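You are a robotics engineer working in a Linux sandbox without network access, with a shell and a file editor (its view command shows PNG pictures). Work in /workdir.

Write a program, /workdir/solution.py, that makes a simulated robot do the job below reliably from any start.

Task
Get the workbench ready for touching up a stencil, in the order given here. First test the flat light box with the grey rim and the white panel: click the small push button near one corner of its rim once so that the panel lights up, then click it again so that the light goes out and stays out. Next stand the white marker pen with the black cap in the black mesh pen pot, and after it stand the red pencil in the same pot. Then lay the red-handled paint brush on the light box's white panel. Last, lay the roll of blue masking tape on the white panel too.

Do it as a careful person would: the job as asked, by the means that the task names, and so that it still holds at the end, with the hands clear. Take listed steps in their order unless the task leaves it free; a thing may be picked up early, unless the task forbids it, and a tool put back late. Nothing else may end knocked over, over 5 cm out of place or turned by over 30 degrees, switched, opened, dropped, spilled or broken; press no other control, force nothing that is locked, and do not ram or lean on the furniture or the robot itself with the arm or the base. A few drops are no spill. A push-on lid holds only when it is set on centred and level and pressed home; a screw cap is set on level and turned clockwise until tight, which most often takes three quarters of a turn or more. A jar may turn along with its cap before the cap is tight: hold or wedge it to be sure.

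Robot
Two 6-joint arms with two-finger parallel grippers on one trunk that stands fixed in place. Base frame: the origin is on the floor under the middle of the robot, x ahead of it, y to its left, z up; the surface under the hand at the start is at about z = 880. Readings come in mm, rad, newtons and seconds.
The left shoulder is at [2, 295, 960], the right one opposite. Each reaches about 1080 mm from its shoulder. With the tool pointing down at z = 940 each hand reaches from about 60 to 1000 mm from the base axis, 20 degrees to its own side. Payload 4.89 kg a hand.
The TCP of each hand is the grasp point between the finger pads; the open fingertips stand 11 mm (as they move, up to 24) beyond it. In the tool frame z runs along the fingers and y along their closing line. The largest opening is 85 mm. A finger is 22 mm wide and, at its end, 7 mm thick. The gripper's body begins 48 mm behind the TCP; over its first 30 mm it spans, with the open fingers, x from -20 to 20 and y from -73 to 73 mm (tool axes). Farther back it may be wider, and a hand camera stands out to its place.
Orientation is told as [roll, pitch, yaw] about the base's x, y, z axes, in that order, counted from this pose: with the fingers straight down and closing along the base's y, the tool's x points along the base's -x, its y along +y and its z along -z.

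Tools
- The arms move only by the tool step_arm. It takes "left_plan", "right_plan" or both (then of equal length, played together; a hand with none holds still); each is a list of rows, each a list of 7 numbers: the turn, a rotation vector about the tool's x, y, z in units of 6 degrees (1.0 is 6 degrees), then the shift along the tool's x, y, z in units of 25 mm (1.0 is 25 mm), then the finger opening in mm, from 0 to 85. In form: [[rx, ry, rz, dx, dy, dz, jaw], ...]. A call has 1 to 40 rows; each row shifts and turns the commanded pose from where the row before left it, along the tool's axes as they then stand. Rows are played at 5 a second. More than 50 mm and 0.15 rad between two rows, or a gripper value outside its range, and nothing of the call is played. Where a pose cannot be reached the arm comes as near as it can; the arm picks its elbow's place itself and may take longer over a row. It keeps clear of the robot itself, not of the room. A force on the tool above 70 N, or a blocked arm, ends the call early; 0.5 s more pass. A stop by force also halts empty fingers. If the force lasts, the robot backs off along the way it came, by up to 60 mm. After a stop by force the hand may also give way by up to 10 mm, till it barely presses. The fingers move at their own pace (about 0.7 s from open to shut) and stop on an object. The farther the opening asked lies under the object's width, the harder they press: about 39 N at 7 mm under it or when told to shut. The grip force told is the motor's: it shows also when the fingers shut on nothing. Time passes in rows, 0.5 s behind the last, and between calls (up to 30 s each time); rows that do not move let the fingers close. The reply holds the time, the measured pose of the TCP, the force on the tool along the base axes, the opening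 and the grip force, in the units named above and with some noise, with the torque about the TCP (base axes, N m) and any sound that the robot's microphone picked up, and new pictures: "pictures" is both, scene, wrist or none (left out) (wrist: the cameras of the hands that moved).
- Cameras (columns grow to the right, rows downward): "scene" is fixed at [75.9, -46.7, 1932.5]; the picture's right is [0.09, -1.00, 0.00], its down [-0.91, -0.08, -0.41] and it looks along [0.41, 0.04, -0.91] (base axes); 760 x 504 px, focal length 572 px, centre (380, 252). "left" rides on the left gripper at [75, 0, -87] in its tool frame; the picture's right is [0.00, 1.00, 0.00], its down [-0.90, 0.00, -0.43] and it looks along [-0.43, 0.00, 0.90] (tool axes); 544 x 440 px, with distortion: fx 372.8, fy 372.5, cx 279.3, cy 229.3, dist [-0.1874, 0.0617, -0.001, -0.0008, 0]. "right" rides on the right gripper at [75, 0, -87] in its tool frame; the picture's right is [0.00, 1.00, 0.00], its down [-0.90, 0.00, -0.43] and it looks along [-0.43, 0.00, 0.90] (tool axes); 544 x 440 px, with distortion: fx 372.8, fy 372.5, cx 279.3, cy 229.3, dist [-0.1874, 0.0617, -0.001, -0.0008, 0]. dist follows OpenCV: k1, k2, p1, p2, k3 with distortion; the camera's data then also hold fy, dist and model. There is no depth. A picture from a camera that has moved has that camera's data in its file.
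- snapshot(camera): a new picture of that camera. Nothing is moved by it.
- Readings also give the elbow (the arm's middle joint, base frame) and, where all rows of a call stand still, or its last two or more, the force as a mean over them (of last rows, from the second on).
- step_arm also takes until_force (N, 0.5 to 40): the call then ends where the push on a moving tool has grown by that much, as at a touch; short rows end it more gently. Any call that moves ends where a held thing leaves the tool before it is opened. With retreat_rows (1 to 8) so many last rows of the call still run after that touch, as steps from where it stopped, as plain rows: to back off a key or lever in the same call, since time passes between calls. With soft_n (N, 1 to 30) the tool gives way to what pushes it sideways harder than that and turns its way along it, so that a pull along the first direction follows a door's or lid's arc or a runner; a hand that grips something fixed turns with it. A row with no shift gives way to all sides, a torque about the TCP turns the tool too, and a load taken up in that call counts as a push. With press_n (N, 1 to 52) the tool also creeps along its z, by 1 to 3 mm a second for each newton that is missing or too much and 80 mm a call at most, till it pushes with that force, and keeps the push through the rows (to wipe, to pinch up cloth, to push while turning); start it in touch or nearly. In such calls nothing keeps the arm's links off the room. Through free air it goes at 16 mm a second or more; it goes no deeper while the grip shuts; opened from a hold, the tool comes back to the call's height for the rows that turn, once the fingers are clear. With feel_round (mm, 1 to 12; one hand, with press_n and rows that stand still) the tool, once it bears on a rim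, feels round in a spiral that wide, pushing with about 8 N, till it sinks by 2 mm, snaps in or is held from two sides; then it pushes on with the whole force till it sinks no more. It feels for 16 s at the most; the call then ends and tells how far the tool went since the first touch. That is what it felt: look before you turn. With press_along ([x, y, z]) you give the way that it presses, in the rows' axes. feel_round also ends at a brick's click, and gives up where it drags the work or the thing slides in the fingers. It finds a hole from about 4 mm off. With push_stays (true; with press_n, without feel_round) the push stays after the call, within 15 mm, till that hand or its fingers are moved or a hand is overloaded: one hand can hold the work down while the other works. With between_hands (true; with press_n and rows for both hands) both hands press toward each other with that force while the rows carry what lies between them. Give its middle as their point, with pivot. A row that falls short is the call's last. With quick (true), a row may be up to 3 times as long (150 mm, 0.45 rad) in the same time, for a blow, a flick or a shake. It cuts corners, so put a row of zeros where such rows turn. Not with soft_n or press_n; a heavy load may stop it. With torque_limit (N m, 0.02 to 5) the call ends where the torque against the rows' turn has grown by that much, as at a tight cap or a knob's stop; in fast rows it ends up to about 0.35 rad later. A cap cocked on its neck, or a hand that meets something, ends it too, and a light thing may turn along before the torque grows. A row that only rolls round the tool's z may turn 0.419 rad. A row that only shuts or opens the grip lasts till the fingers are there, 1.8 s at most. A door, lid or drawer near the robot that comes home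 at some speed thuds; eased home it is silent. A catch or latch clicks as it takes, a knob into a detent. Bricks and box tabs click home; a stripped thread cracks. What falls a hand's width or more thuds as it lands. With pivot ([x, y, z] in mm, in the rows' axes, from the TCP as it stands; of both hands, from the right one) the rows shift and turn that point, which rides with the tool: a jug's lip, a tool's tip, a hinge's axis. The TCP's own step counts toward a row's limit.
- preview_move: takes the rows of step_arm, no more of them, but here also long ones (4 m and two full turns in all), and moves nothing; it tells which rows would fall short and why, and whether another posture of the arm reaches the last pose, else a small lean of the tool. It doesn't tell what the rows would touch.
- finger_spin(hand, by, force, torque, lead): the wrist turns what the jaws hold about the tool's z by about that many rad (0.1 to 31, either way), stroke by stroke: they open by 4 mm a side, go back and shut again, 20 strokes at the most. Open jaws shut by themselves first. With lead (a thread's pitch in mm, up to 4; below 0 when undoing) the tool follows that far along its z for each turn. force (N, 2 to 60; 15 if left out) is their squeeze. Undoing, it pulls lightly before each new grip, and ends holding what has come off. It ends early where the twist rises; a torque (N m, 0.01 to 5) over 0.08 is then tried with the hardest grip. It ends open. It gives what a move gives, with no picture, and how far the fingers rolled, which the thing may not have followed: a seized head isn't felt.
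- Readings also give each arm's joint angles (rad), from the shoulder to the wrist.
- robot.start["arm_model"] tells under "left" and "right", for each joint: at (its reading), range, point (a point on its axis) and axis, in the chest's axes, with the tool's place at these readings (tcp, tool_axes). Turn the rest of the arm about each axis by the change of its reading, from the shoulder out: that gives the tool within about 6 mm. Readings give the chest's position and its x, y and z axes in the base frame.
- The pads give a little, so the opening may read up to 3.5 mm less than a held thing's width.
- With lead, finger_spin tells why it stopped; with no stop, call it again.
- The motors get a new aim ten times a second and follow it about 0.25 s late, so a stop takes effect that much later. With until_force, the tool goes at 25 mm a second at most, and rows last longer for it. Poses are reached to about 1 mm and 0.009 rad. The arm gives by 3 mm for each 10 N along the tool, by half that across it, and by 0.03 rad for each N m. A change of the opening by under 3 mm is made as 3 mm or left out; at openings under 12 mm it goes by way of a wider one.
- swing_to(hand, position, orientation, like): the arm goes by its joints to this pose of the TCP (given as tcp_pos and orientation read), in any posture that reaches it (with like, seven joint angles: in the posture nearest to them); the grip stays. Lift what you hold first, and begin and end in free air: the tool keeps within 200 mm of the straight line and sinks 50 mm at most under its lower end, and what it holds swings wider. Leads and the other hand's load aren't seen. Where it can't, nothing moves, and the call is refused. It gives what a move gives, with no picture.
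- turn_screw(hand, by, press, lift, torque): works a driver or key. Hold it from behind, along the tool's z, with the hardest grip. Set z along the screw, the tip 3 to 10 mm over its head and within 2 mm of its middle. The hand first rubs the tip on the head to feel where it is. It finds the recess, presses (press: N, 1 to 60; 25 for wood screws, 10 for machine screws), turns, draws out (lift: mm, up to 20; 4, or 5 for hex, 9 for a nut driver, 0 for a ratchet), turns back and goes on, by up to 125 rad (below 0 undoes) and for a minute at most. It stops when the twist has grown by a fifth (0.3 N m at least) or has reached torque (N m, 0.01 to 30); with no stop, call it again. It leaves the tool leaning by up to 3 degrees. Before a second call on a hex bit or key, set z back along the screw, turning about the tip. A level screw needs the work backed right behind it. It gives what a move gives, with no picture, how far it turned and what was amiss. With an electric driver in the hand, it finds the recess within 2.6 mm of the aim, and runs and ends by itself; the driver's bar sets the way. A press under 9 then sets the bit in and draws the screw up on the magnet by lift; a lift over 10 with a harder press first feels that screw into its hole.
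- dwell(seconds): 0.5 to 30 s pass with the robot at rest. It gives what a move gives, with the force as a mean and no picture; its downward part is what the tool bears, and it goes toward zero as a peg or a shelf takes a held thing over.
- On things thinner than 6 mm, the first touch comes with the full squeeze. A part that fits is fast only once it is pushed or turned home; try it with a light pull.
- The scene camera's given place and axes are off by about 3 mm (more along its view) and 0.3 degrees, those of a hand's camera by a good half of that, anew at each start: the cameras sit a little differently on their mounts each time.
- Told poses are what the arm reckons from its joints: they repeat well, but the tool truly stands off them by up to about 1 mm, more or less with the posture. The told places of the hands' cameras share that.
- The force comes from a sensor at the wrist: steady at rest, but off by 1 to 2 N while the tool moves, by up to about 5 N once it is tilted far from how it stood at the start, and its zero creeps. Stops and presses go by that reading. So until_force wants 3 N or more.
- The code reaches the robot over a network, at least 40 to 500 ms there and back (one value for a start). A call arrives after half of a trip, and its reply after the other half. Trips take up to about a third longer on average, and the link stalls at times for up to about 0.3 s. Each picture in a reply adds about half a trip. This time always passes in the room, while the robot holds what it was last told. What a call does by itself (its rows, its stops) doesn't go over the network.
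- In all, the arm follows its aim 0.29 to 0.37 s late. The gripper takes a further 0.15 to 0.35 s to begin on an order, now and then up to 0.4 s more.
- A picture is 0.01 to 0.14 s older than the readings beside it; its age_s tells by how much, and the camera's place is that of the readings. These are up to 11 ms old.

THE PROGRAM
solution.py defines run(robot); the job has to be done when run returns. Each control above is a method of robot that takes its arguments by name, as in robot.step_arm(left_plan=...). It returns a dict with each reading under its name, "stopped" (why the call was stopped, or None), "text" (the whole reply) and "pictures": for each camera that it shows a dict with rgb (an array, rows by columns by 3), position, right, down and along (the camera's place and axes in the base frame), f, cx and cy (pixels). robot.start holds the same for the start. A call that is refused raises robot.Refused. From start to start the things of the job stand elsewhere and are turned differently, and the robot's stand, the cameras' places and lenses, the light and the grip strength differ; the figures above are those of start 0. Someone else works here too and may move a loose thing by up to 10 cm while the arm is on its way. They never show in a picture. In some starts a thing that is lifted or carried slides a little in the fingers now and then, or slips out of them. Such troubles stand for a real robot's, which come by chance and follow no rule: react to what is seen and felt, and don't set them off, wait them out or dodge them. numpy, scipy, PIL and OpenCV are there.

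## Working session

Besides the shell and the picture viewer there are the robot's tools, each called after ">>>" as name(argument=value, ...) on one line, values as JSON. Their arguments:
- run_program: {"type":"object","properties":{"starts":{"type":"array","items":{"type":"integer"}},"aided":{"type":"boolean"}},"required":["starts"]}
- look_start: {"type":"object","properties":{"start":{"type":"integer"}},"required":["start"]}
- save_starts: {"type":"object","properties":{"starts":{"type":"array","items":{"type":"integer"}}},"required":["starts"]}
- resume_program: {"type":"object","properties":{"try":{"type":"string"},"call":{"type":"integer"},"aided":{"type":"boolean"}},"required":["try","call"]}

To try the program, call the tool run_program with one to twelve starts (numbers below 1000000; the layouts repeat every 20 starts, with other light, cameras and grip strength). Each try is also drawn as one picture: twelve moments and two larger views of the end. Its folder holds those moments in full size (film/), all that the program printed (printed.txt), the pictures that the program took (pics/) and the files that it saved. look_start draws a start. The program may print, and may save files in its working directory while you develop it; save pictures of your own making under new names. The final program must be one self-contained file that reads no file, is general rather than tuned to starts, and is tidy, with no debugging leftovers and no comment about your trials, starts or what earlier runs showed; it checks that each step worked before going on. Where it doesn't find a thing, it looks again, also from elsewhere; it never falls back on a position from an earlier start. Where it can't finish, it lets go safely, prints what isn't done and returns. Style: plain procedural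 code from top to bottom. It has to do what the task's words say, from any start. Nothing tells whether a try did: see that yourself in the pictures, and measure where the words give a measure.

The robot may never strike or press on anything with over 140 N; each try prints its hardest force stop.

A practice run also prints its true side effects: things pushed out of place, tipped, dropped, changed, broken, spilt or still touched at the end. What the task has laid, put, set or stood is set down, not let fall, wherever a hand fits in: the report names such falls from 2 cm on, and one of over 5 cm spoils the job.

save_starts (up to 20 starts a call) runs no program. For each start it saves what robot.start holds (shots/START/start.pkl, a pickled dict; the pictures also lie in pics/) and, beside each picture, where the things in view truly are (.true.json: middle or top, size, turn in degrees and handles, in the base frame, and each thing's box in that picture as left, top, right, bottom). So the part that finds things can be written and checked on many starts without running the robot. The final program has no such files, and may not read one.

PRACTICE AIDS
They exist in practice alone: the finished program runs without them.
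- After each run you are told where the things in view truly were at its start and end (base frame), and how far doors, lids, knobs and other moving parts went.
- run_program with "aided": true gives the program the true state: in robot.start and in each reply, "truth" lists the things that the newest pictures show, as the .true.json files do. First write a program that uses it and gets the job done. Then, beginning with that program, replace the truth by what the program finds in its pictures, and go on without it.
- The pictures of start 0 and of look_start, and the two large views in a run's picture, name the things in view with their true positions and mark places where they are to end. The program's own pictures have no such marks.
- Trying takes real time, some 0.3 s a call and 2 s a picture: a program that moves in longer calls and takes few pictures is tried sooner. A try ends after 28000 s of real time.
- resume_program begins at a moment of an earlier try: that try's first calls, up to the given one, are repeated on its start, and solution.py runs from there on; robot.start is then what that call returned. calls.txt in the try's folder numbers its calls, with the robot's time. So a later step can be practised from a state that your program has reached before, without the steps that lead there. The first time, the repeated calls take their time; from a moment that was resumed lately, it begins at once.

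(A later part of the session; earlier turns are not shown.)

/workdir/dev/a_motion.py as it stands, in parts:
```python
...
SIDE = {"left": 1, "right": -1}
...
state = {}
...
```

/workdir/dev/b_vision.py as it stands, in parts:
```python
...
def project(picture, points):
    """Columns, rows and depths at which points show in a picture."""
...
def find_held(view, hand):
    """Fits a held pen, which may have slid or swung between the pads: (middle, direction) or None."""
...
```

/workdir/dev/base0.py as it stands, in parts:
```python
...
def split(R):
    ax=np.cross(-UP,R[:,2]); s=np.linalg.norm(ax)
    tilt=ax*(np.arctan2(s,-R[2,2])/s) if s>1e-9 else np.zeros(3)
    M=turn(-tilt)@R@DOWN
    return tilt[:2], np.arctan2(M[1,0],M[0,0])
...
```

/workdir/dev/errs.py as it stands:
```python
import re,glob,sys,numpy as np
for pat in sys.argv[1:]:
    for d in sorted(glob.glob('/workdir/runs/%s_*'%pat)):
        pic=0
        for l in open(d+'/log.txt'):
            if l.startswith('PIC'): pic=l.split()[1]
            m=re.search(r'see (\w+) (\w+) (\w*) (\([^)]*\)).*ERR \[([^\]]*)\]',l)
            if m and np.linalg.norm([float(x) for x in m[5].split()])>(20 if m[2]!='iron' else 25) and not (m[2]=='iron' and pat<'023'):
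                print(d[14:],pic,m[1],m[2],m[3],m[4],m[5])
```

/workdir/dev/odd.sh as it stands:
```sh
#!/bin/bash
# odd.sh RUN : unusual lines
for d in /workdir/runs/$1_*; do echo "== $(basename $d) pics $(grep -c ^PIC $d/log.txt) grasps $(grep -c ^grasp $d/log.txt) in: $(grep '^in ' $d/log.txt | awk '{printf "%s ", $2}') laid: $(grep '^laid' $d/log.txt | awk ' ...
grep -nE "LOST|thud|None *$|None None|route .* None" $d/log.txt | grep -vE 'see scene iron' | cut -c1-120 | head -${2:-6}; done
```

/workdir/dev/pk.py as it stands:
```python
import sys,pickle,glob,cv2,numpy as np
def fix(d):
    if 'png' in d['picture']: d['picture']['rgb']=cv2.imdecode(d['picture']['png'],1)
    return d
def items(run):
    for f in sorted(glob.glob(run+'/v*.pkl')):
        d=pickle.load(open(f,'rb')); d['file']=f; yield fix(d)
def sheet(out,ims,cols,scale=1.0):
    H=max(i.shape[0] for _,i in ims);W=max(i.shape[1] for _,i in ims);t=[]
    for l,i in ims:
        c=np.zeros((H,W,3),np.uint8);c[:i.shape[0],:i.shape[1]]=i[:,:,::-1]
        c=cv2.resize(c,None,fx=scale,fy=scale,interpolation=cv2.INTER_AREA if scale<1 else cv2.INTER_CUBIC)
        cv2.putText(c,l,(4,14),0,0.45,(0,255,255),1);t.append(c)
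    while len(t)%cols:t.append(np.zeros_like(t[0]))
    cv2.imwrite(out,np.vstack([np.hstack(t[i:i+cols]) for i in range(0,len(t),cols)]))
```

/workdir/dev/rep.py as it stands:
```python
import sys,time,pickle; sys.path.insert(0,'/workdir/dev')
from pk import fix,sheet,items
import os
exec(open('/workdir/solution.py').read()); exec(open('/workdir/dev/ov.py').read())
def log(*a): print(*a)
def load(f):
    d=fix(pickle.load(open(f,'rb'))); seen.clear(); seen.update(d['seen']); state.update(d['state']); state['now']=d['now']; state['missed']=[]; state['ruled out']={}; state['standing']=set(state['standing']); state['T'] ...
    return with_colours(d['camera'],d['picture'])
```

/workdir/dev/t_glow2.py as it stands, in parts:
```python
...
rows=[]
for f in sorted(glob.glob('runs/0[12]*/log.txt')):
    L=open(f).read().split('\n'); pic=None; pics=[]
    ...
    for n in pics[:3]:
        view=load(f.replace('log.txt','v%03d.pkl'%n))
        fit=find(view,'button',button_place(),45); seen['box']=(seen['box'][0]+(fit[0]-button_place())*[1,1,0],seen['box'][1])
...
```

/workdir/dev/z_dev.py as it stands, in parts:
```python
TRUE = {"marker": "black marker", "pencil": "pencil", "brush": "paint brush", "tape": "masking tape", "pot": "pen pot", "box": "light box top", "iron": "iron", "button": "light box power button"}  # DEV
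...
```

>>> run_program(starts=[130,131,132,133,134,135,136,137,138,139], aided=true)

```text
start 130: the program ran to its end; ended at 302 s after 124 calls; force stops 0; side effects: none; picture: runs/028_start130/film.png
truly, at the start (base frame, mm): light box power button middle [720.0, 5.0, 902.0], slid to -0.0 (shut 0.0, open 2.0); black marker middle [348.0, -45.0, 888.0], turned 90.0 degrees; pen pot middle [233.0, 38.0, 929.0], turned -94.0 degrees; pencil middle [363.0, -240.0, 884.0], turned -104.0 degrees; paint brush middle [226.0, -193.0, 888.0], turned 82.0 degrees; light box top top [571.0, -160.0, 902.0], turned 90.0 degrees; masking tape middle [224.0, 158.0, 906.0], turned 73.0 degrees; iron heat dial middle [490.0, 185.0, 967.0], turned to 0.0 degrees (shut 0.0, open 270.0); light box middle [580.0, -160.0, 891.0], turned 90.0 degrees; funnel middle [675.0, 160.0, 1492.0], turned -90.0 degrees; iron middle [505.0, 185.0, 964.0], turned 180.0 degrees; measuring jug middle [675.0, -30.0, 1502.0], turned -90.0 degrees; marker cap middle [398.0, -45.0, 888.0], turned 90.0 degrees; ceramic iron rest middle [505.0, 185.0, 884.0], turned 90.0 degrees; iron cord middle [520.0, 245.0, 901.0]; spare black shirt panel middle [479.0, -585.0, 880.0], its own corners [[743.0, -786.0, 880.0], [748.0, -388.0, 880.0], [214.0, -413.0, 880.0], [214.0, -750.0, 880.0]], 100% lying open
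truly, at the end (base frame, mm): light box power button middle [720.0, 5.0, 902.0], slid to -0.0 (shut 0.0, open 2.0); black marker middle [249.0, 44.0, 945.0], turned 37.0 degrees; pen pot middle [233.0, 38.0, 929.0], turned -94.0 degrees; pencil middle [240.0, 53.0, 955.0], turned -139.0 degrees; paint brush middle [526.0, -206.0, 910.0], turned 90.0 degrees; light box top top [571.0, -160.0, 902.0], turned 90.0 degrees; masking tape middle [621.0, -61.0, 914.0], turned 87.0 degrees; iron heat dial middle [491.0, 186.0, 967.0], turned to 0.0 degrees (shut 0.0, open 270.0); heat gun switch middle [559.0, 394.0, 932.0], slid to -0.0 (shut 0.0, open 12.0); mixing cup middle [295.0, 400.0, 928.0], turned 90.0 degrees; heat gun middle [556.0, 456.0, 911.0], turned 90.0 degrees; iron cord middle [526.0, 239.0, 902.0]; iron middle [506.0, 186.0, 964.0], turned 180.0 degrees; ceramic iron rest middle [505.0, 185.0, 884.0], turned 90.0 degrees; steel plate for the heat gun middle [552.0, 470.0, 881.0], turned 90.0 degrees; stirring stick middle [220.0, 400.0, 882.0], turned 90.0 degrees
truly, parts that move: light box power button slides from 0 (shut) to 2 (open) mm: -0 at the start, -0 to 0.9 on the way, -0 at the end; iron heat dial turns from 0 (shut) to 270 (open) degrees: 0 at the start, 0 to 0 on the way, 0 at the end; heat gun switch slides from 0 (shut) to 12 (open) mm: -0 at the start, -0 to -0 on the way, -0 at the end
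All steps are done.

start 131: the program ran to its end; ended at 304 s after 132 calls; force stops 0; side effects: none; picture: runs/028_start131/film.png
truly, at the start (base frame, mm): light box power button middle [820.0, 105.0, 902.0], slid to -0.0 (shut 0.0, open 2.0); black marker middle [448.0, 55.0, 888.0], turned 90.0 degrees; pen pot middle [430.0, 160.0, 929.0], turned 90.0 degrees; pencil middle [422.0, -52.0, 884.0], turned -75.0 degrees; paint brush middle [316.0, 2.0, 888.0], turned -102.0 degrees; light box top top [671.0, -60.0, 902.0], turned 90.0 degrees; masking tape middle [324.0, 258.0, 906.0], turned 73.0 degrees; iron heat dial middle [590.0, 285.0, 967.0], turned to 0.0 degrees (shut 0.0, open 270.0); iron middle [605.0, 285.0, 964.0], turned 180.0 degrees; iron cord middle [620.0, 345.0, 901.0]; ceramic iron rest middle [605.0, 285.0, 884.0], turned 90.0 degrees; mixing cup middle [395.0, 500.0, 928.0], turned 90.0 degrees; heat gun switch middle [659.0, 494.0, 932.0], slid to -0.0 (shut 0.0, open 12.0); funnel middle [775.0, 260.0, 1492.0], turned -90.0 degrees; kitchen timer middle [775.0, 400.0, 1447.0], turned -90.0 degrees; marker cap middle [498.0, 55.0, 888.0], turned 90.0 degrees
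truly, at the end (base frame, mm): light box power button middle [820.0, 105.0, 902.0], slid to -0.0 (shut 0.0, open 2.0); black marker middle [443.0, 170.0, 945.0], turned 28.0 degrees; pen pot middle [430.0, 162.0, 929.0], turned 90.0 degrees; pencil middle [421.0, 174.0, 955.0], turned -57.0 degrees; paint brush middle [622.0, -104.0, 910.0], turned -89.0 degrees; light box top top [671.0, -60.0, 902.0], turned 90.0 degrees; masking tape middle [717.0, 39.0, 914.0], turned 73.0 degrees; marker cap middle [460.0, 175.0, 993.0], turned 28.0 degrees; iron heat dial middle [590.0, 285.0, 967.0], turned to 0.0 degrees (shut 0.0, open 270.0); mixing cup middle [395.0, 500.0, 928.0], turned 90.0 degrees; iron middle [605.0, 285.0, 964.0], turned 180.0 degrees; iron cord middle [624.0, 339.0, 905.0]; ceramic iron rest middle [605.0, 285.0, 884.0], turned 90.0 degrees; spare black shirt panel middle [579.0, -485.0, 880.0], its own corners [[843.0, -686.0, 880.0], [848.0, -288.0, 880.0], [314.0, -313.0, 880.0], [314.0, -650.0, 880.0]], 100% lying open; heat gun switch middle [659.0, 494.0, 932.0], slid to -0.0 (shut 0.0, open 12.0); heat gun middle [656.0, 556.0, 911.0], turned 90.0 degrees
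truly, parts that move: light box power button slides from 0 (shut) to 2 (open) mm: -0 at the start, -0 to 2 on the way, -0 at the end; iron heat dial turns from 0 (shut) to 270 (open) degrees: 0 at the start, 0 to 0 on the way, 0 at the end; heat gun switch slides from 0 (shut) to 12 (open) mm: -0 at the start, -0 to -0 on the way, -0 at the end
All steps are done.

start 132: the program ran to its end; ended at 343 s after 118 calls; force stops 0; side effects: none; picture: runs/028_start132/film.png
truly, at the start (base frame, mm): light box power button middle [820.0, 55.0, 902.0], slid to -0.0 (shut 0.0, open 2.0); black marker middle [448.0, 5.0, 888.0], turned 90.0 degrees; pen pot middle [367.0, 81.0, 929.0], turned -176.0 degrees; pencil middle [437.0, -181.0, 884.0], turned -77.0 degrees; paint brush middle [361.0, -145.0, 888.0], turned 90.0 degrees; light box top top [671.0, -110.0, 902.0], turned 90.0 degrees; masking tape middle [327.0, 201.0, 903.0], turned 77.0 degrees; iron heat dial middle [590.0, 235.0, 967.0], turned to 0.0 degrees (shut 0.0, open 270.0); iron middle [605.0, 235.0, 964.0], turned 180.0 degrees; iron cord middle [619.0, 293.0, 901.0]; ceramic iron rest middle [605.0, 235.0, 884.0], turned 90.0 degrees; light box middle [680.0, -110.0, 891.0], turned 90.0 degrees; marker cap middle [498.0, 5.0, 888.0], turned 90.0 degrees; iron plug middle [888.0, 210.0, 1060.0], turned -90.0 degrees; heat gun switch middle [659.0, 444.0, 932.0], slid to -0.0 (shut 0.0, open 12.0); mixing cup middle [395.0, 450.0, 928.0], turned 90.0 degrees
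truly, at the end (base frame, mm): light box power button middle [820.0, 55.0, 902.0], slid to -0.0 (shut 0.0, open 2.0); black marker middle [382.0, 80.0, 945.0], turned 17.0 degrees; pen pot middle [367.0, 81.0, 929.0], turned -176.0 degrees; pencil middle [350.0, 80.0, 956.0], turned 31.0 degrees; paint brush middle [626.0, -158.0, 910.0], turned 90.0 degrees; light box top top [671.0, -110.0, 902.0], turned 90.0 degrees; masking tape middle [720.0, -12.0, 914.0], turned 77.0 degrees; mixing cup middle [395.0, 450.0, 928.0], turned 90.0 degrees; iron heat dial middle [593.0, 237.0, 967.0], turned to 0.0 degrees (shut 0.0, open 270.0); stirring stick middle [320.0, 450.0, 882.0], turned 90.0 degrees; marker cap middle [400.0, 82.0, 992.0], turned 17.0 degrees; iron middle [607.0, 237.0, 964.0], turned 178.0 degrees; iron cord middle [622.0, 284.0, 908.0]; heat gun middle [656.0, 506.0, 911.0], turned 90.0 degrees; heat gun switch middle [659.0, 444.0, 932.0], slid to -0.0 (shut 0.0, open 12.0); ceramic iron rest middle [605.0, 235.0, 884.0], turned 90.0 degrees
truly, parts that move: light box power button slides from 0 (shut) to 2 (open) mm: -0 at the start, -0 to 2 on the way, -0 at the end; iron heat dial turns from 0 (shut) to 270 (open) degrees: 0 at the start, 0 to 0 on the way, 0 at the end; heat gun switch slides from 0 (shut) to 12 (open) mm: -0 at the start, -0 to -0 on the way, -0 at the end; kitchen scale tare button slides from 0 (shut) to 2 (open) mm: -0 at the start, -0 to -0 on the way, -0 at the end
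All steps are done.

start 133: the program ran to its end; ended at 328 s after 125 calls; force stops 0; side effects: none; picture: runs/028_start133/film.png
truly, at the start (base frame, mm): light box power button middle [820.0, 5.0, 902.0], slid to -0.0 (shut 0.0, open 2.0); black marker middle [448.0, -45.0, 888.0], turned 90.0 degrees; pen pot middle [430.0, 60.0, 929.0], turned 90.0 degrees; pencil middle [398.0, -351.0, 884.0], turned -176.0 degrees; paint brush middle [340.0, -100.0, 888.0], turned 90.0 degrees; light box top top [671.0, -160.0, 902.0], turned 90.0 degrees; masking tape middle [324.0, 158.0, 906.0], turned 73.0 degrees; iron heat dial middle [590.0, 185.0, 967.0], turned to 0.0 degrees (shut 0.0, open 270.0); marker cap middle [498.0, -45.0, 888.0], turned 90.0 degrees; iron middle [605.0, 185.0, 964.0], turned 180.0 degrees
truly, at the end (base frame, mm): light box power button middle [820.0, 5.0, 902.0], slid to -0.0 (shut 0.0, open 2.0); black marker middle [444.0, 63.0, 945.0], turned 26.0 degrees; pen pot middle [430.0, 60.0, 929.0], turned 90.0 degrees; pencil middle [441.0, 74.0, 956.0], turned -161.0 degrees; paint brush middle [625.0, -204.0, 910.0], turned 91.0 degrees; light box top top [671.0, -160.0, 902.0], turned 90.0 degrees; masking tape middle [720.0, -61.0, 914.0], turned 74.0 degrees; mixing cup middle [395.0, 400.0, 928.0], turned 90.0 degrees; stirring stick middle [320.0, 400.0, 882.0], turned 90.0 degrees; iron heat dial middle [591.0, 186.0, 967.0], turned to 0.0 degrees (shut 0.0, open 270.0); marker cap middle [462.0, 66.0, 992.0], turned 26.0 degrees; iron middle [606.0, 186.0, 964.0], turned 179.0 degrees; iron cord middle [622.0, 239.0, 903.0]; ceramic iron rest middle [605.0, 185.0, 884.0], turned 90.0 degrees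; spare black shirt panel middle [579.0, -585.0, 880.0], its own corners [[843.0, -786.0, 880.0], [848.0, -388.0, 880.0], [314.0, -413.0, 880.0], [314.0, -750.0, 880.0]], 100% lying open; light box middle [680.0, -160.0, 891.0], turned 90.0 degrees
truly, parts that move: light box power button slides from 0 (shut) to 2 (open) mm: -0 at the start, -0 to 2 on the way, -0 at the end; iron heat dial turns from 0 (shut) to 270 (open) degrees: 0 at the start, 0 to 0 on the way, 0 at the end
All steps are done.

start 134: the program ran to its end; ended at 288 s after 118 calls; force stops 0; side effects: none; picture: runs/028_start134/film.png
truly, at the start (base frame, mm): light box power button middle [720.0, 5.0, 902.0], slid to -0.0 (shut 0.0, open 2.0); black marker middle [348.0, -45.0, 888.0], turned 90.0 degrees; pen pot middle [330.0, 60.0, 929.0], turned 90.0 degrees; pencil middle [346.0, -189.0, 884.0], turned 105.0 degrees; paint brush middle [243.0, -216.0, 888.0], turned 110.0 degrees; light box top top [571.0, -160.0, 902.0], turned 90.0 degrees; masking tape middle [224.0, 158.0, 906.0], turned 73.0 degrees; tub of green ink middle [675.0, -370.0, 1471.0], turned -90.0 degrees; tub of black ink middle [675.0, -485.0, 1471.0], turned -90.0 degrees; iron heat dial middle [490.0, 185.0, 967.0], turned to 0.0 degrees (shut 0.0, open 270.0); light box middle [580.0, -160.0, 891.0], turned 90.0 degrees; iron middle [505.0, 186.0, 964.0], turned 180.0 degrees; marker cap middle [398.0, -45.0, 888.0], turned 90.0 degrees; ceramic iron rest middle [505.0, 185.0, 884.0], turned 90.0 degrees; iron cord middle [520.0, 246.0, 901.0]
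truly, at the end (base frame, mm): light box power button middle [720.0, 5.0, 902.0], slid to -0.0 (shut 0.0, open 2.0); black marker middle [345.0, 60.0, 945.0], turned 11.0 degrees; pen pot middle [330.0, 60.0, 929.0], turned 90.0 degrees; pencil middle [346.0, 72.0, 957.0], turned 177.0 degrees; paint brush middle [526.0, -209.0, 910.0], turned 91.0 degrees; light box top top [571.0, -160.0, 902.0], turned 90.0 degrees; masking tape middle [621.0, -63.0, 914.0], turned 73.0 degrees; iron heat dial middle [491.0, 186.0, 967.0], turned to 0.0 degrees (shut 0.0, open 270.0); heat gun switch middle [558.0, 394.0, 932.0], slid to -0.0 (shut 0.0, open 12.0); mixing cup middle [295.0, 400.0, 928.0], turned 90.0 degrees; heat gun middle [556.0, 457.0, 911.0], turned 90.0 degrees; iron cord middle [526.0, 245.0, 901.0]; iron middle [505.0, 186.0, 964.0], turned 180.0 degrees; ceramic iron rest middle [505.0, 185.0, 884.0], turned 90.0 degrees; steel plate for the heat gun middle [552.0, 470.0, 881.0], turned 90.0 degrees; marker cap middle [363.0, 59.0, 992.0], turned 11.0 degrees
truly, parts that move: light box power button slides from 0 (shut) to 2 (open) mm: -0 at the start, -0 to 2 on the way, -0 at the end; iron heat dial turns from 0 (shut) to 270 (open) degrees: 0 at the start, 0 to 0 on the way, 0 at the end; heat gun switch slides from 0 (shut) to 12 (open) mm: -0 at the start, -0 to -0 on the way, -0 at the end; kitchen scale tare button slides from 0 (shut) to 2 (open) mm: -0 at the start, -0 to -0 on the way, -0 at the end
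All steps are done.

start 135: the program ran to its end; ended at 298 s after 122 calls; force stops 0; side effects: none; picture: runs/028_start135/film.png
truly, at the start (base frame, mm): light box power button middle [720.0, 105.0, 902.0], slid to -0.0 (shut 0.0, open 2.0); black marker middle [348.0, 55.0, 888.0], turned 90.0 degrees; pen pot middle [334.0, 133.0, 929.0], turned 108.0 degrees; pencil middle [304.0, -219.0, 884.0], turned 162.0 degrees; paint brush middle [240.0, 0.0, 888.0], turned 90.0 degrees; light box top top [571.0, -60.0, 902.0], turned 90.0 degrees; masking tape middle [223.0, 263.0, 906.0], turned 72.0 degrees; funnel middle [675.0, 260.0, 1492.0], turned -90.0 degrees; iron heat dial middle [490.0, 285.0, 967.0], turned to 0.0 degrees (shut 0.0, open 270.0); iron middle [505.0, 285.0, 964.0], turned 180.0 degrees; light box middle [580.0, -60.0, 891.0], turned 90.0 degrees; iron plug middle [788.0, 260.0, 1060.0], turned -90.0 degrees; iron cord middle [521.0, 347.0, 901.0]; measuring jug middle [675.0, 70.0, 1502.0], turned -90.0 degrees; ceramic iron rest middle [505.0, 285.0, 884.0], turned 90.0 degrees; marker cap middle [398.0, 55.0, 888.0], turned 90.0 degrees
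truly, at the end (base frame, mm): light box power button middle [720.0, 105.0, 902.0], slid to -0.0 (shut 0.0, open 2.0); black marker middle [349.0, 129.0, 945.0], turned 9.0 degrees; pen pot middle [334.0, 133.0, 929.0], turned 108.0 degrees; pencil middle [349.0, 140.0, 955.0], turned -178.0 degrees; paint brush middle [528.0, -103.0, 910.0], turned 91.0 degrees; light box top top [571.0, -60.0, 902.0], turned 90.0 degrees; masking tape middle [620.0, 39.0, 914.0], turned 75.0 degrees; iron heat dial middle [491.0, 286.0, 967.0], turned to 0.0 degrees (shut 0.0, open 270.0); iron middle [506.0, 286.0, 964.0], turned 179.0 degrees; iron cord middle [522.0, 343.0, 901.0]; marker cap middle [366.0, 126.0, 992.0], turned 9.0 degrees; ceramic iron rest middle [505.0, 285.0, 884.0], turned 90.0 degrees; mixing cup middle [295.0, 500.0, 928.0], turned 90.0 degrees; spare black shirt panel middle [479.0, -485.0, 880.0], its own corners [[743.0, -686.0, 880.0], [748.0, -288.0, 880.0], [214.0, -313.0, 880.0], [214.0, -650.0, 880.0]], 100% lying open; stirring stick middle [220.0, 500.0, 882.0], turned 90.0 degrees; steel plate for the heat gun middle [552.0, 570.0, 881.0], turned 90.0 degrees
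truly, parts that move: light box power button slides from 0 (shut) to 2 (open) mm: -0 at the start, -0 to 2 on the way, -0 at the end; iron heat dial turns from 0 (shut) to 270 (open) degrees: 0 at the start, 0 to 0 on the way, 0 at the end; heat gun switch slides from 0 (shut) to 12 (open) mm: -0 at the start, -0 to -0 on the way, -0 at the end
All steps are done.

start 136: the program ran to its end; ended at 357 s after 124 calls; force stops 0; side effects: none; picture: runs/028_start136/film.png
truly, at the start (base frame, mm): light box power button middle [720.0, 5.0, 902.0], slid to -0.0 (shut 0.0, open 2.0); black marker middle [348.0, -45.0, 888.0], turned 90.0 degrees; pen pot middle [330.0, 60.0, 929.0], turned 90.0 degrees; pencil middle [364.0, -216.0, 884.0], turned 84.0 degrees; paint brush middle [240.0, -100.0, 888.0], turned 90.0 degrees; light box top top [571.0, -160.0, 902.0], turned 90.0 degrees; masking tape middle [224.0, 158.0, 906.0], turned 73.0 degrees; iron heat dial middle [490.0, 185.0, 967.0], turned to 0.0 degrees (shut 0.0, open 270.0); iron middle [505.0, 185.0, 964.0], turned 180.0 degrees; iron cord middle [520.0, 245.0, 901.0]; ceramic iron rest middle [505.0, 185.0, 884.0], turned 90.0 degrees; iron plug middle [788.0, 160.0, 1060.0], turned -90.0 degrees; heat gun switch middle [559.0, 394.0, 932.0], slid to -0.0 (shut 0.0, open 12.0); marker cap middle [398.0, -45.0, 888.0], turned 90.0 degrees; mixing cup middle [295.0, 400.0, 928.0], turned 90.0 degrees; heat gun middle [556.0, 456.0, 911.0], turned 90.0 degrees
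truly, at the end (base frame, mm): light box power button middle [720.0, 5.0, 902.0], slid to -0.0 (shut 0.0, open 2.0); black marker middle [344.0, 68.0, 945.0], turned 25.0 degrees; pen pot middle [330.0, 60.0, 929.0], turned 90.0 degrees; pencil middle [346.0, 57.0, 955.0], turned -175.0 degrees; paint brush middle [522.0, -204.0, 910.0], turned 90.0 degrees; light box top top [571.0, -160.0, 902.0], turned 90.0 degrees; masking tape middle [618.0, -61.0, 914.0], turned 75.0 degrees; iron heat dial middle [493.0, 187.0, 967.0], turned to 0.0 degrees (shut 0.0, open 270.0); heat gun switch middle [559.0, 394.0, 932.0], slid to -0.0 (shut 0.0, open 12.0); mixing cup middle [295.0, 400.0, 928.0], turned 90.0 degrees; heat gun middle [556.0, 456.0, 911.0], turned 90.0 degrees; iron cord middle [521.0, 238.0, 908.0]; iron middle [508.0, 186.0, 964.0], turned 179.0 degrees; ceramic iron rest middle [505.0, 185.0, 884.0], turned 90.0 degrees; steel plate for the heat gun middle [552.0, 470.0, 881.0], turned 90.0 degrees; marker cap middle [360.0, 73.0, 993.0], turned 25.0 degrees
truly, parts that move: light box power button slides from 0 (shut) to 2 (open) mm: -0 at the start, -0 to 1.2 on the way, -0 at the end; iron heat dial turns from 0 (shut) to 270 (open) degrees: 0 at the start, 0 to 0 on the way, 0 at the end; heat gun switch slides from 0 (shut) to 12 (open) mm: -0 at the start, -0 to -0 on the way, -0 at the end; kitchen scale tare button slides from 0 (shut) to 2 (open) mm: -0 at the start, -0 to -0 on the way, -0 at the end
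All steps are done.

start 137: the program ran to its end; ended at 306 s after 122 calls; force stops 0; side effects: none; picture: runs/028_start137/film.png
truly, at the start (base frame, mm): light box power button middle [770.0, 105.0, 902.0], slid to -0.0 (shut 0.0, open 2.0); black marker middle [398.0, 55.0, 888.0], turned 90.0 degrees; pen pot middle [380.0, 160.0, 929.0], turned 90.0 degrees; pencil middle [349.0, -95.0, 884.0], turned 85.0 degrees; paint brush middle [290.0, 0.0, 888.0], turned 90.0 degrees; light box top top [621.0, -60.0, 902.0], turned 90.0 degrees; masking tape middle [274.0, 258.0, 906.0], turned 73.0 degrees; iron heat dial middle [540.0, 285.0, 967.0], turned to 0.0 degrees (shut 0.0, open 270.0); iron middle [555.0, 285.0, 964.0], turned 180.0 degrees; iron cord middle [570.0, 345.0, 901.0]; ceramic iron rest middle [555.0, 285.0, 884.0], turned 90.0 degrees; mixing cup middle [345.0, 500.0, 928.0], turned 90.0 degrees; heat gun switch middle [609.0, 494.0, 932.0], slid to -0.0 (shut 0.0, open 12.0); marker cap middle [448.0, 55.0, 888.0], turned 90.0 degrees; heat gun middle [606.0, 556.0, 911.0], turned 90.0 degrees; light box middle [630.0, -60.0, 891.0], turned 90.0 degrees
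truly, at the end (base frame, mm): light box power button middle [770.0, 105.0, 902.0], slid to -0.0 (shut 0.0, open 2.0); black marker middle [394.0, 165.0, 945.0], turned 10.0 degrees; pen pot middle [380.0, 160.0, 929.0], turned 90.0 degrees; pencil middle [394.0, 152.0, 956.0], turned 174.0 degrees; paint brush middle [572.0, -102.0, 910.0], turned 91.0 degrees; light box top top [621.0, -60.0, 902.0], turned 90.0 degrees; masking tape middle [669.0, 40.0, 914.0], turned 87.0 degrees; iron heat dial middle [541.0, 286.0, 967.0], turned to 0.0 degrees (shut 0.0, open 270.0); marker cap middle [412.0, 165.0, 992.0], turned 10.0 degrees; iron middle [556.0, 286.0, 964.0], turned 179.0 degrees; iron cord middle [573.0, 336.0, 906.0]; ceramic iron rest middle [555.0, 285.0, 884.0], turned 90.0 degrees; spare black shirt panel middle [529.0, -485.0, 880.0], its own corners [[793.0, -686.0, 880.0], [798.0, -288.0, 880.0], [264.0, -313.0, 880.0], [264.0, -650.0, 880.0]], 100% lying open; stirring stick middle [270.0, 500.0, 882.0], turned 90.0 degrees; light box middle [630.0, -60.0, 891.0], turned 90.0 degrees
truly, parts that move: light box power button slides from 0 (shut) to 2 (open) mm: -0 at the start, -0 to 2 on the way, -0 at the end; iron heat dial turns from 0 (shut) to 270 (open) degrees: 0 at the start, 0 to 0 on the way, 0 at the end; heat gun switch slides from 0 (shut) to 12 (open) mm: -0 at the start, -0 to -0 on the way, -0 at the end
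All steps are done.

start 138: the program ran to its end; ended at 328 s after 119 calls; force stops 0; side effects: none; picture: runs/028_start138/film.png
truly, at the start (base frame, mm): light box power button middle [720.0, 55.0, 902.0], slid to -0.0 (shut 0.0, open 2.0); black marker middle [348.0, 5.0, 888.0], turned 90.0 degrees; pen pot middle [291.0, 72.0, 929.0], turned -87.0 degrees; pencil middle [358.0, -144.0, 884.0], turned 89.0 degrees; paint brush middle [233.0, -220.0, 888.0], turned -89.0 degrees; light box top top [571.0, -110.0, 902.0], turned 90.0 degrees; masking tape middle [224.0, 208.0, 906.0], turned 73.0 degrees; iron heat dial middle [490.0, 235.0, 967.0], turned to 0.0 degrees (shut 0.0, open 270.0); tub of green ink middle [675.0, -320.0, 1471.0], turned -90.0 degrees; iron middle [505.0, 235.0, 964.0], turned 180.0 degrees; light box middle [580.0, -110.0, 891.0], turned 90.0 degrees; ceramic iron rest middle [505.0, 235.0, 884.0], turned 90.0 degrees; iron cord middle [520.0, 295.0, 901.0]; iron plug middle [788.0, 210.0, 1060.0], turned -90.0 degrees; marker cap middle [398.0, 5.0, 888.0], turned 90.0 degrees; heat gun switch middle [559.0, 444.0, 932.0], slid to -0.0 (shut 0.0, open 12.0)
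truly, at the end (base frame, mm): light box power button middle [720.0, 55.0, 902.0], slid to -0.0 (shut 0.0, open 2.0); black marker middle [296.0, 70.0, 941.0], turned -1.0 degrees; pen pot middle [291.0, 71.0, 929.0], turned -86.0 degrees; pencil middle [308.0, 60.0, 957.0], turned -170.0 degrees; paint brush middle [526.0, -154.0, 910.0], turned -89.0 degrees; light box top top [571.0, -110.0, 902.0], turned 90.0 degrees; masking tape middle [621.0, -11.0, 914.0], turned 56.0 degrees; iron heat dial middle [491.0, 235.0, 967.0], turned to 0.0 degrees (shut 0.0, open 270.0); iron cord middle [510.0, 292.0, 902.0]; iron middle [505.0, 235.0, 964.0], turned 180.0 degrees; mixing cup middle [295.0, 450.0, 928.0], turned 90.0 degrees; heat gun middle [556.0, 506.0, 911.0], turned 90.0 degrees; ceramic iron rest middle [505.0, 235.0, 884.0], turned 90.0 degrees; marker cap middle [322.0, 75.0, 984.0], turned -1.0 degrees; spare black shirt panel middle [479.0, -535.0, 880.0], its own corners [[743.0, -736.0, 880.0], [748.0, -338.0, 880.0], [214.0, -363.0, 880.0], [214.0, -700.0, 880.0]], 100% lying open; steel plate for the heat gun middle [552.0, 520.0, 881.0], turned 90.0 degrees
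truly, parts that move: light box power button slides from 0 (shut) to 2 (open) mm: -0 at the start, -0 to 1.4 on the way, -0 at the end; iron heat dial turns from 0 (shut) to 270 (open) degrees: 0 at the start, 0 to 0 on the way, 0 at the end; heat gun switch slides from 0 (shut) to 12 (open) mm: -0 at the start, -0 to -0 on the way, -0 at the end; kitchen scale tare button slides from 0 (shut) to 2 (open) mm: -0 at the start, -0 to -0 on the way, -0 at the end
All steps are done.

start 139: the program ran to its end; ended at 283 s after 119 calls; force stops 0; side effects: none; picture: runs/028_start139/film.png
truly, at the start (base frame, mm): light box power button middle [820.0, 55.0, 902.0], slid to -0.0 (shut 0.0, open 2.0); black marker middle [448.0, 5.0, 888.0], turned 90.0 degrees; pen pot middle [439.0, 89.0, 929.0], turned -82.0 degrees; pencil middle [416.0, -110.0, 884.0], turned 101.0 degrees; paint brush middle [315.0, -11.0, 888.0], turned -80.0 degrees; light box top top [671.0, -110.0, 902.0], turned 90.0 degrees; masking tape middle [324.0, 208.0, 906.0], turned 73.0 degrees; iron heat dial middle [590.0, 236.0, 967.0], turned to 0.0 degrees (shut 0.0, open 270.0); iron middle [605.0, 236.0, 964.0], turned 180.0 degrees; iron cord middle [620.0, 296.0, 901.0]; ceramic iron rest middle [605.0, 235.0, 884.0], turned 90.0 degrees; mixing cup middle [395.0, 450.0, 928.0], turned 90.0 degrees; heat gun switch middle [658.0, 444.0, 932.0], slid to -0.0 (shut 0.0, open 12.0); heat gun middle [656.0, 507.0, 911.0], turned 90.0 degrees; marker cap middle [498.0, 5.0, 888.0], turned 90.0 degrees; stirring stick middle [320.0, 450.0, 882.0], turned 90.0 degrees
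truly, at the end (base frame, mm): light box power button middle [820.0, 55.0, 902.0], slid to -0.0 (shut 0.0, open 2.0); black marker middle [452.0, 98.0, 945.0], turned 13.0 degrees; pen pot middle [439.0, 89.0, 929.0], turned -82.0 degrees; pencil middle [455.0, 87.0, 955.0], turned -170.0 degrees; paint brush middle [622.0, -147.0, 910.0], turned -91.0 degrees; light box top top [671.0, -110.0, 902.0], turned 90.0 degrees; masking tape middle [716.0, -9.0, 914.0], turned 74.0 degrees; mixing cup middle [395.0, 450.0, 928.0], turned 90.0 degrees; iron heat dial middle [594.0, 238.0, 967.0], turned to 0.0 degrees (shut 0.0, open 270.0); marker cap middle [469.0, 102.0, 993.0], turned 13.0 degrees; stirring stick middle [320.0, 450.0, 882.0], turned 90.0 degrees; iron middle [609.0, 237.0, 964.0], turned 178.0 degrees; iron cord middle [624.0, 289.0, 908.0]; heat gun middle [656.0, 507.0, 911.0], turned 90.0 degrees; heat gun switch middle [658.0, 444.0, 932.0], slid to -0.0 (shut 0.0, open 12.0); ceramic iron rest middle [605.0, 235.0, 884.0], turned 90.0 degrees
truly, parts that move: light box power button slides from 0 (shut) to 2 (open) mm: -0 at the start, -0 to 1.2 on the way, -0 at the end; iron heat dial turns from 0 (shut) to 270 (open) degrees: 0 at the start, 0 to 0 on the way, 0 at the end; heat gun switch slides from 0 (shut) to 12 (open) mm: -0 at the start, -0 to -0 on the way, -0 at the end; kitchen scale tare button slides from 0 (shut) to 2 (open) mm: -0 at the start, -0 to -0 on the way, -0 at the end
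All steps are done.
```

```bash
cd /workdir; dev/odd.sh 028 | cut -c1-150; python3 dev/errs.py 028 | cut -c1-170 | head -20; grep -h "^drag" runs/028*/log.txt | awk '{print $2,$4}' | sort -k1,1 -k2,2n | awk '{m[$1]=$2} END{for(k in m)print k,m[k]}'
```

```text
== 028_start130 pics 38 grasps 9 in: 7.1 -2.0  laid: 0.0 1.2  glow: 1.22 2.54 1.14 
8:    see scene pot  (0.45, 1.0) None 
16:    see scene pot  (0.45, 1.0) None 
113:    see any marker standing (0.3, 1.0) None 
129:    see any marker standing (0.29, 1.0) None 
== 028_start131 pics 41 grasps 8 in: -3.1 -5.0  laid: -0.3 4.7  glow: 0.92 2.44 0.91 
12:    see scene tape  (1.0, 0.35) None 
16:    see right iron  None None 
20:    see right iron  None None 
40:    see scene tape  (0.91, 0.35) None 
72:    see scene tape  (0.91, 0.35) None 
123:    see scene tape  (1.0, 0.35) None 
== 028_start132 pics 36 grasps 10 in: -4.2 -3.5  laid: -0.3 -2.7  glow: 0.98 2.56 0.97 
104:    see any marker standing (0.29, 1.0) None 
== 028_start133 pics 38 grasps 9 in: 3.3 -2.9  laid: -0.4 1.3  glow: 1.21 2.94 1.18 
10:    see scene pencil  (0.45, 1.0) None 
19:    see scene pencil  None None 
52:    see scene pencil  None None 
101:    see scene pencil  (0.45, 1.0) None 
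109:    see scene pencil  None None 
117:    see right pencil  (0.3, 0.84) None 
== 028_start134 pics 36 grasps 9 in: 3.3 0.9  laid: -0.3 4.6  glow: 1.27 3.4 1.28 
== 028_start135 pics 38 grasps 10 in: -3.0 28.1  laid: -1.0 -0.2  glow: 1.1 2.4 1.1 
== 028_start136 pics 38 grasps 11 in: 1.2 -4.6  laid: -0.8 -0.5  glow: 1.14 2.99 1.14 
167:    see right brush low (0.18, 0.33) None 
== 028_start137 pics 35 grasps 9 in: 5.7 -3.8  laid: -0.4 -1.0  glow: 1.08 3.15 1.09 
== 028_start138 pics 35 grasps 9 in: -3.0 -2.6  laid: -0.4 3.3  glow: 0.9 2.97 0.89 
== 028_start139 pics 35 grasps 9 in: -3.8 -4.5  laid: -0.3 -2.8  glow: 1.0 2.85 0.99 
028_start130 23 any marker standing (0.37, 1.0) -39.  -2.   4.
028_start130 28 any marker standing (0.37, 1.0) -41.  -5.   4.
028_start130 30 any marker standing (0.38, 1.0) -39.  -2.   4.
028_start130 36 any marker standing (0.38, 1.0) -39.  -2.   4.
028_start130 38 any marker standing (0.38, 1.0) -39.  -2.   4.
028_start131 5 scene iron  (0.85, 0.39) -30.   4.
028_start131 9 scene iron  (0.69, 0.54) -29.   4.
028_start131 16 scene iron  (0.86, 0.39) -29.   4.
028_start131 23 scene iron  (0.86, 0.43) -29.   4.
028_start131 28 scene iron  (0.86, 0.43) -29.   4.
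028_start131 30 scene iron  (0.86, 0.39) -29.   4.
028_start131 31 scene iron  (0.85, 0.39) -29.   4.
028_start131 41 scene iron  (0.73, 0.5) -29.   4.
028_start135 19 left pencil held (0.54, 0.79)  2. -4. 25.
028_start135 20 left pencil held (0.52, 0.63)  5. -3. 29.
028_start135 36 scene iron  (0.45, 0.75) -124.  197.
028_start135 36 any pencil standing (0.89, 0.89) 16. -9. 16.
tape 2.0
pencil 1.2
marker 1.7
brush 2.3
```

```bash
cd /workdir; sed -n '/STEP pencil/,/STEP brush/p' runs/028_start135/log.txt | grep -v -E "see scene|route" | cut -c1-170 | sed -n '12,50p'; cat dev/ov.py | head -30; cat > /tmp/t.py <<'E'
exec(open('/workdir/dev/rep.py').read())
ims=[]
for f in ('runs/028_start135/v019.pkl','runs/028_start135/v020.pkl'):
    v=load(f); ims.append(v['rgb'])
v=load('runs/028_start130/v023.pkl'); c,r,_=project(v,np.array([[233.,38,960]])); c,r=int(c[0]),int(r[0]); ims.append(cv2.resize(v['rgb'][max(r-55,0):r+55,c-68:c+68],(544,440),interpolation=cv2.INTER_CUBIC))
cv2.imwrite('/tmp/m.png',np.hstack(ims)[...,::-1])
E
python3 /tmp/t.py
```

```text
grasp pencil right [ 357.6 -238.2  907.2] [-0.47  0.16 -0.87] [-0.82  0.27  0.5 ] 27.6
  t128 r [ 404.8 -253.7  993.4] err [-0.3  0.2 -0.4] F [-0.3, 0.7, 0.8] jaw 27.2 0.0 
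  t129 r [ 404.8 -253.7  993.4] err [0. 0. 0.] F [-0.1, 1.0, 0.6] jaw 27.2 0.0 
  t134 r [ 362.1 -239.7  914.5] err [ 0.7 -0.2  0.4] F [0.0, 0.7, 0.8] jaw 27.2 0.0 
PIC 17 right
    see right pencil low (0.97, 0.95) ([304.0, -220.0, 884.0], [-0.95, 0.31, 0.0]) ERR [-0. -1. -0.] tilt 0/90
  t136 r [ 357.9 -237.6  907.1] err [ 0.3  0.6 -0.1] F [0.2, 0.9, -0.1] jaw 27.2 0.1 
  t138 r [ 358.  -237.9  905.9] err [ 0.1 -0.3  3.8] F [-0.2, 0.9, 0.6] jaw 27.2 0.1 stopped in row 5 (right hand): the force on the tool changed by as much as was asked;
  t139 r [ 358.  -237.9  905.9] err [ 0.   0.  -0.6] F [0.3, 0.5, 0.3] jaw 27.2 0.2 
  t141 r [ 357.9 -238.   906.9] err [-0.1 -0.1  1. ] F [-0.4, 1.0, 2.2] jaw 7.7 22.7 
  t144 r [ 357.9 -237.7  936.9] err [0.  0.3 0. ] F [0.1, 0.9, 0.0] jaw 7.7 22.4 
  t146 r [ 357.8 -237.7  936.8] err [-0.1  0.  -0.1] F [-0.1, 0.9, 0.2] jaw 7.7 22.7 
drag pencil 30.0 0.4
PIC 18 right
SPY lifted pencil (array([-1.3,  1.2, -1.1]), 0)
release (array([ 341.13138526,  111.11420223, 1032.24753509]), np.float64(5.324988145626833))
  t151 r [ 341.1  109.7 1183.4] err [-0.  -1.4  1.2] F [0.8, -0.4, -1.0] jaw 7.1 22.7 
  t156 l [ 414.3  271.  1240.5] err [-0.5  0.4 -0. ] F [0.0, 0.0, 0.6] jaw 85.2 0.0 
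PIC 19 left
    see left pot  (0.64, 1.0) ([335.0, 130.0, 880.0], [1.0, 0.0, 0.0]) ERR [ 1. -3.] tilt 0/90
    see left pencil held (0.54, 0.79) ([354.0, 104.0, 1148.0], [-0.19, 0.06, -0.98]) ERR [ 2. -4. 25.] tilt 78/11
release (array([ 339.36525896,  148.06490571, 1005.69941058]), np.float64(4.063744330648312))
  t160 r [ 339.5  148.3 1155.9] err [0.1 0.2 0.2] F [0.3, -0.6, -1.3] jaw 7.1 22.3 
PIC 20 left
    see left pot  (0.61, 1.0) ([335.0, 130.0, 880.0], [1.0, 0.0, 0.0]) ERR [ 1. -3.] tilt 0/90
    see left pencil held (0.52, 0.63) ([354.0, 146.0, 1124.0], [-0.28, 0.0, -0.96]) ERR [ 5. -3. 29.] tilt 77/16
release (array([ 335.30053445,  147.8792252 , 1000.88392918]), np.float64(4.833689793504563))
  t162 r [ 335.1  147.8 1150.5] err [-0.2 -0.1 -0.4] F [0.2, 0.3, -0.8] jaw 7.1 22.9 
  t168 r [ 335.5  148.2 1031.7] err [0.2 0.3 0.8] F [0.0, 0.1, -1.5] jaw 7.1 22.8 
  t170 r [ 335.6  148.3 1029. ] err [ 0.3  0.4 56.8] F [0.9, 0.8, -0.4] jaw 6.8 23.3 stopped in row 5 (right hand): the force on the tool changed by as much as was asked;
  t171 r [ 335.7  148.3 1029. ] err [0.1 0.  0. ] F [0.7, 0.9, -1.1] jaw 6.8 22.9 
PIC 21 left
in 28.1 [-0.  2.  0.] [0.67 0.68]
  t174 r [ 335.7  148.3 1029. ] err [0. 0. 0.] F [0.5, 1.1, -1.3] jaw 28.7 0.0 
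  t176 r [ 281.2  147.8 1072.7] err [ 0.3 -0.5  0.1] F [0.0, 0.3, -1.1] jaw 28.7 0.1 
  t181 l [ 420.8  345.  1130. ] err [0.8 0.  0. ] F [-0.1, -0.3, 0.1] jaw 85.2 0.1 
  t185 r [ 421.  -345.5 1128.8] err [ 1.  -0.5 -1.2] F [-0.3, 1.1, 0.4] jaw 28.7 0.0 
PIC 22 scene
    see any pencil standing (0.91, 1.0) ([351.0, 129.0, 958.0], [-0.55, -0.04, -0.83]) ERR [  2. -11.   3.] tilt 76/33
def overlay(view,name,fit,im=None,col=(255,0,255)):
    if im is None: im=view['rgb'].copy()
    m,d=fit[:2]; colours,edges=OUTLINES[name]
    if name=='tape': first,third=np.cross([0,1,0],d),d
    else: first,third=d,(view['position']-m if name in PENS else UP)
    second=np.cross(third,first); A=np.stack([unit(first),unit(second),unit(np.cross(first,second))])
    P=edges[:,:,0].reshape(-1,3)@A+m; c,r,_=project(view,P)
    for x,y in zip(c,r): cv2.circle(im,(int(x*16),int(y*16)),20,col,-1,cv2.LINE_AA,4)
    return im
```

View /tmp/m.png

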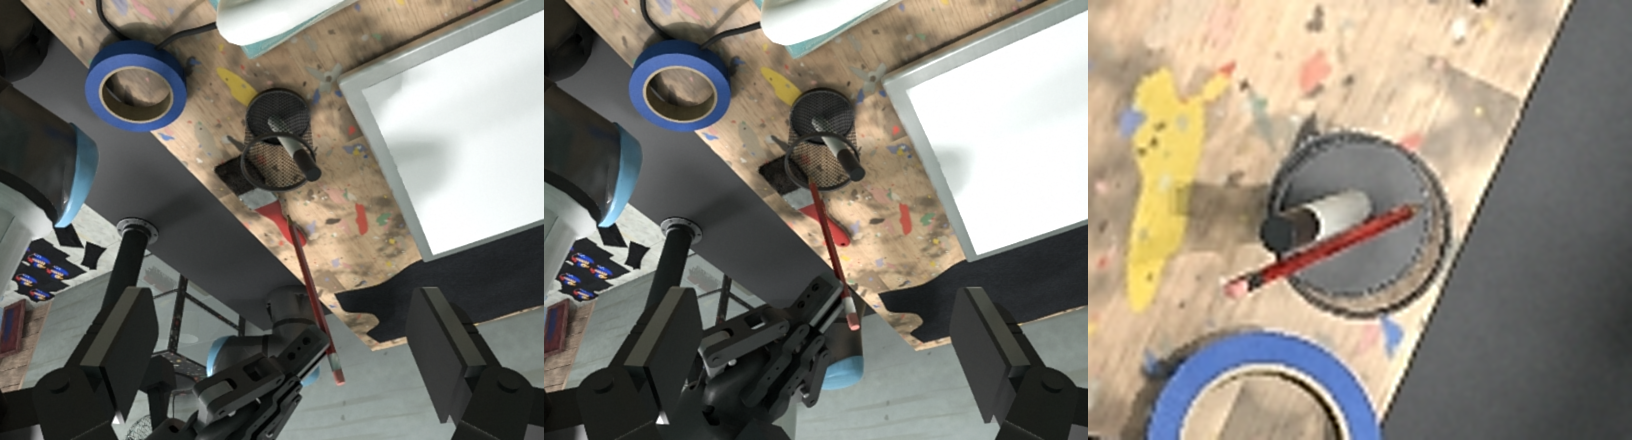

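```bash
cd /workdir; cat > dev/t_held.py <<'E'
import glob,pickle,re
from multiprocessing import Pool
exec(open('/workdir/dev/rep.py').read())
jobs=[]
for f in sorted(glob.glob('runs/0[12]*/log.txt')):
    pic=None
    for l in open(f):
        if l.startswith('PIC'): pic=int(l.split()[1])
        if ' held (' in l and 'ERR' in l: jobs.append(f.replace('log.txt','v%03d.pkl'%pic))
def one(f):
    view=load(f); hand=[h for h in SIDE if state['held'][h]][0]; name=state['held'][hand]['name']
    find_held(view,hand); fits=state['fits']; kept=fits[-1]; fit=max(fits[:-1],key=lambda q:q[4])
    c=np.array(state['T'][TRUE[name]]['centre'],float)
    e=lambda q: np.linalg.norm(q[0]-c-(4*q[1] if name=='marker' else 0))
    return f,name,e(kept),e(fit),kept[2],fit[2],kept[4],fit[4],np.linalg.norm(fit[0]-kept[0]),np.degrees(np.arccos(min(1,abs(fit[1]@kept[1]))))
with Pool(4) as p: R=p.map(one,jobs)
pickle.dump(R,open('/tmp/held.pkl','wb'))
print(len(R))
for r in R:
    if r[8]>8 or min(r[2],r[3])>8: print(r[0][5:-4],r[1],'err kept %.0f fit %.0f | contrast %.2f %.2f | gain %.3f dist %.0f ang %.0f'%(r[2],r[3],r[4],r[5],r[7]-r[6],r[8],r[9]))
E
nproc; time python3 dev/t_held.py
```

```text
2
145
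012_start15/v009 marker err kept 6 fit 13 | contrast 0.94 0.89 | gain -0.021 dist 18 ang 1
012_start15/v016 pencil err kept 2 fit 25 | contrast 0.71 0.66 | gain 0.002 dist 24 ang 1
012_start17/v011 marker err kept 4 fit 11 | contrast 0.93 0.83 | gain -0.018 dist 9 ang 2
013_start25/v009 marker err kept 4 fit 14 | contrast 0.86 0.72 | gain -0.015 dist 10 ang 0
013_start29/v009 marker err kept 6 fit 15 | contrast 1.00 0.98 | gain 0.017 dist 10 ang 1
014_start55/v016 pencil err kept 2 fit 24 | contrast 0.56 0.56 | gain 0.038 dist 25 ang 0
016_start60/v012 marker err kept 9 fit 9 | contrast 0.50 0.50 | gain 0.001 dist 0 ang 0
016_start65/v013 marker err kept 3 fit 9 | contrast 0.76 0.78 | gain 0.018 dist 8 ang 4
016_start65/v016 marker err kept 7 fit 32 | contrast 0.64 0.72 | gain 0.022 dist 24 ang 75
016_start65/v017 marker err kept 8 fit 35 | contrast 0.81 0.67 | gain 0.018 dist 26 ang 1
016_start65/v018 marker err kept 27 fit 23 | contrast 0.52 0.59 | gain 0.024 dist 5 ang 4
016_start68/v027 pencil err kept 22 fit 4 | contrast 0.06 0.98 | gain 0.703 dist 21 ang 18
016_start69/v020 marker err kept 15 fit 10 | contrast 0.11 0.79 | gain 0.216 dist 22 ang 15
016_start69/v021 marker err kept 14 fit 15 | contrast 0.63 0.65 | gain 0.008 dist 1 ang 1
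016_start70/v014 marker err kept 11 fit 3 | contrast 0.30 0.89 | gain 0.167 dist 11 ang 11
022_start115/v009 marker err kept 5 fit 8 | contrast 0.92 0.98 | gain -0.013 dist 13 ang 0
023_start121/v012 marker err kept 3 fit 6 | contrast 0.59 0.77 | gain 0.062 dist 8 ang 0
028_start135/v019 pencil err kept 4 fit 25 | contrast 0.48 0.54 | gain 0.077 dist 25 ang 3
028_start135/v020 pencil err kept 30 fit 4 | contrast 0.52 0.53 | gain 0.010 dist 29 ang 3
028_start137/v010 marker err kept 6 fit 7 | contrast 0.79 0.99 | gain 0.012 dist 13 ang 0
real	0m28.591s
user	0m55.251s
sys	0m0.882s
```

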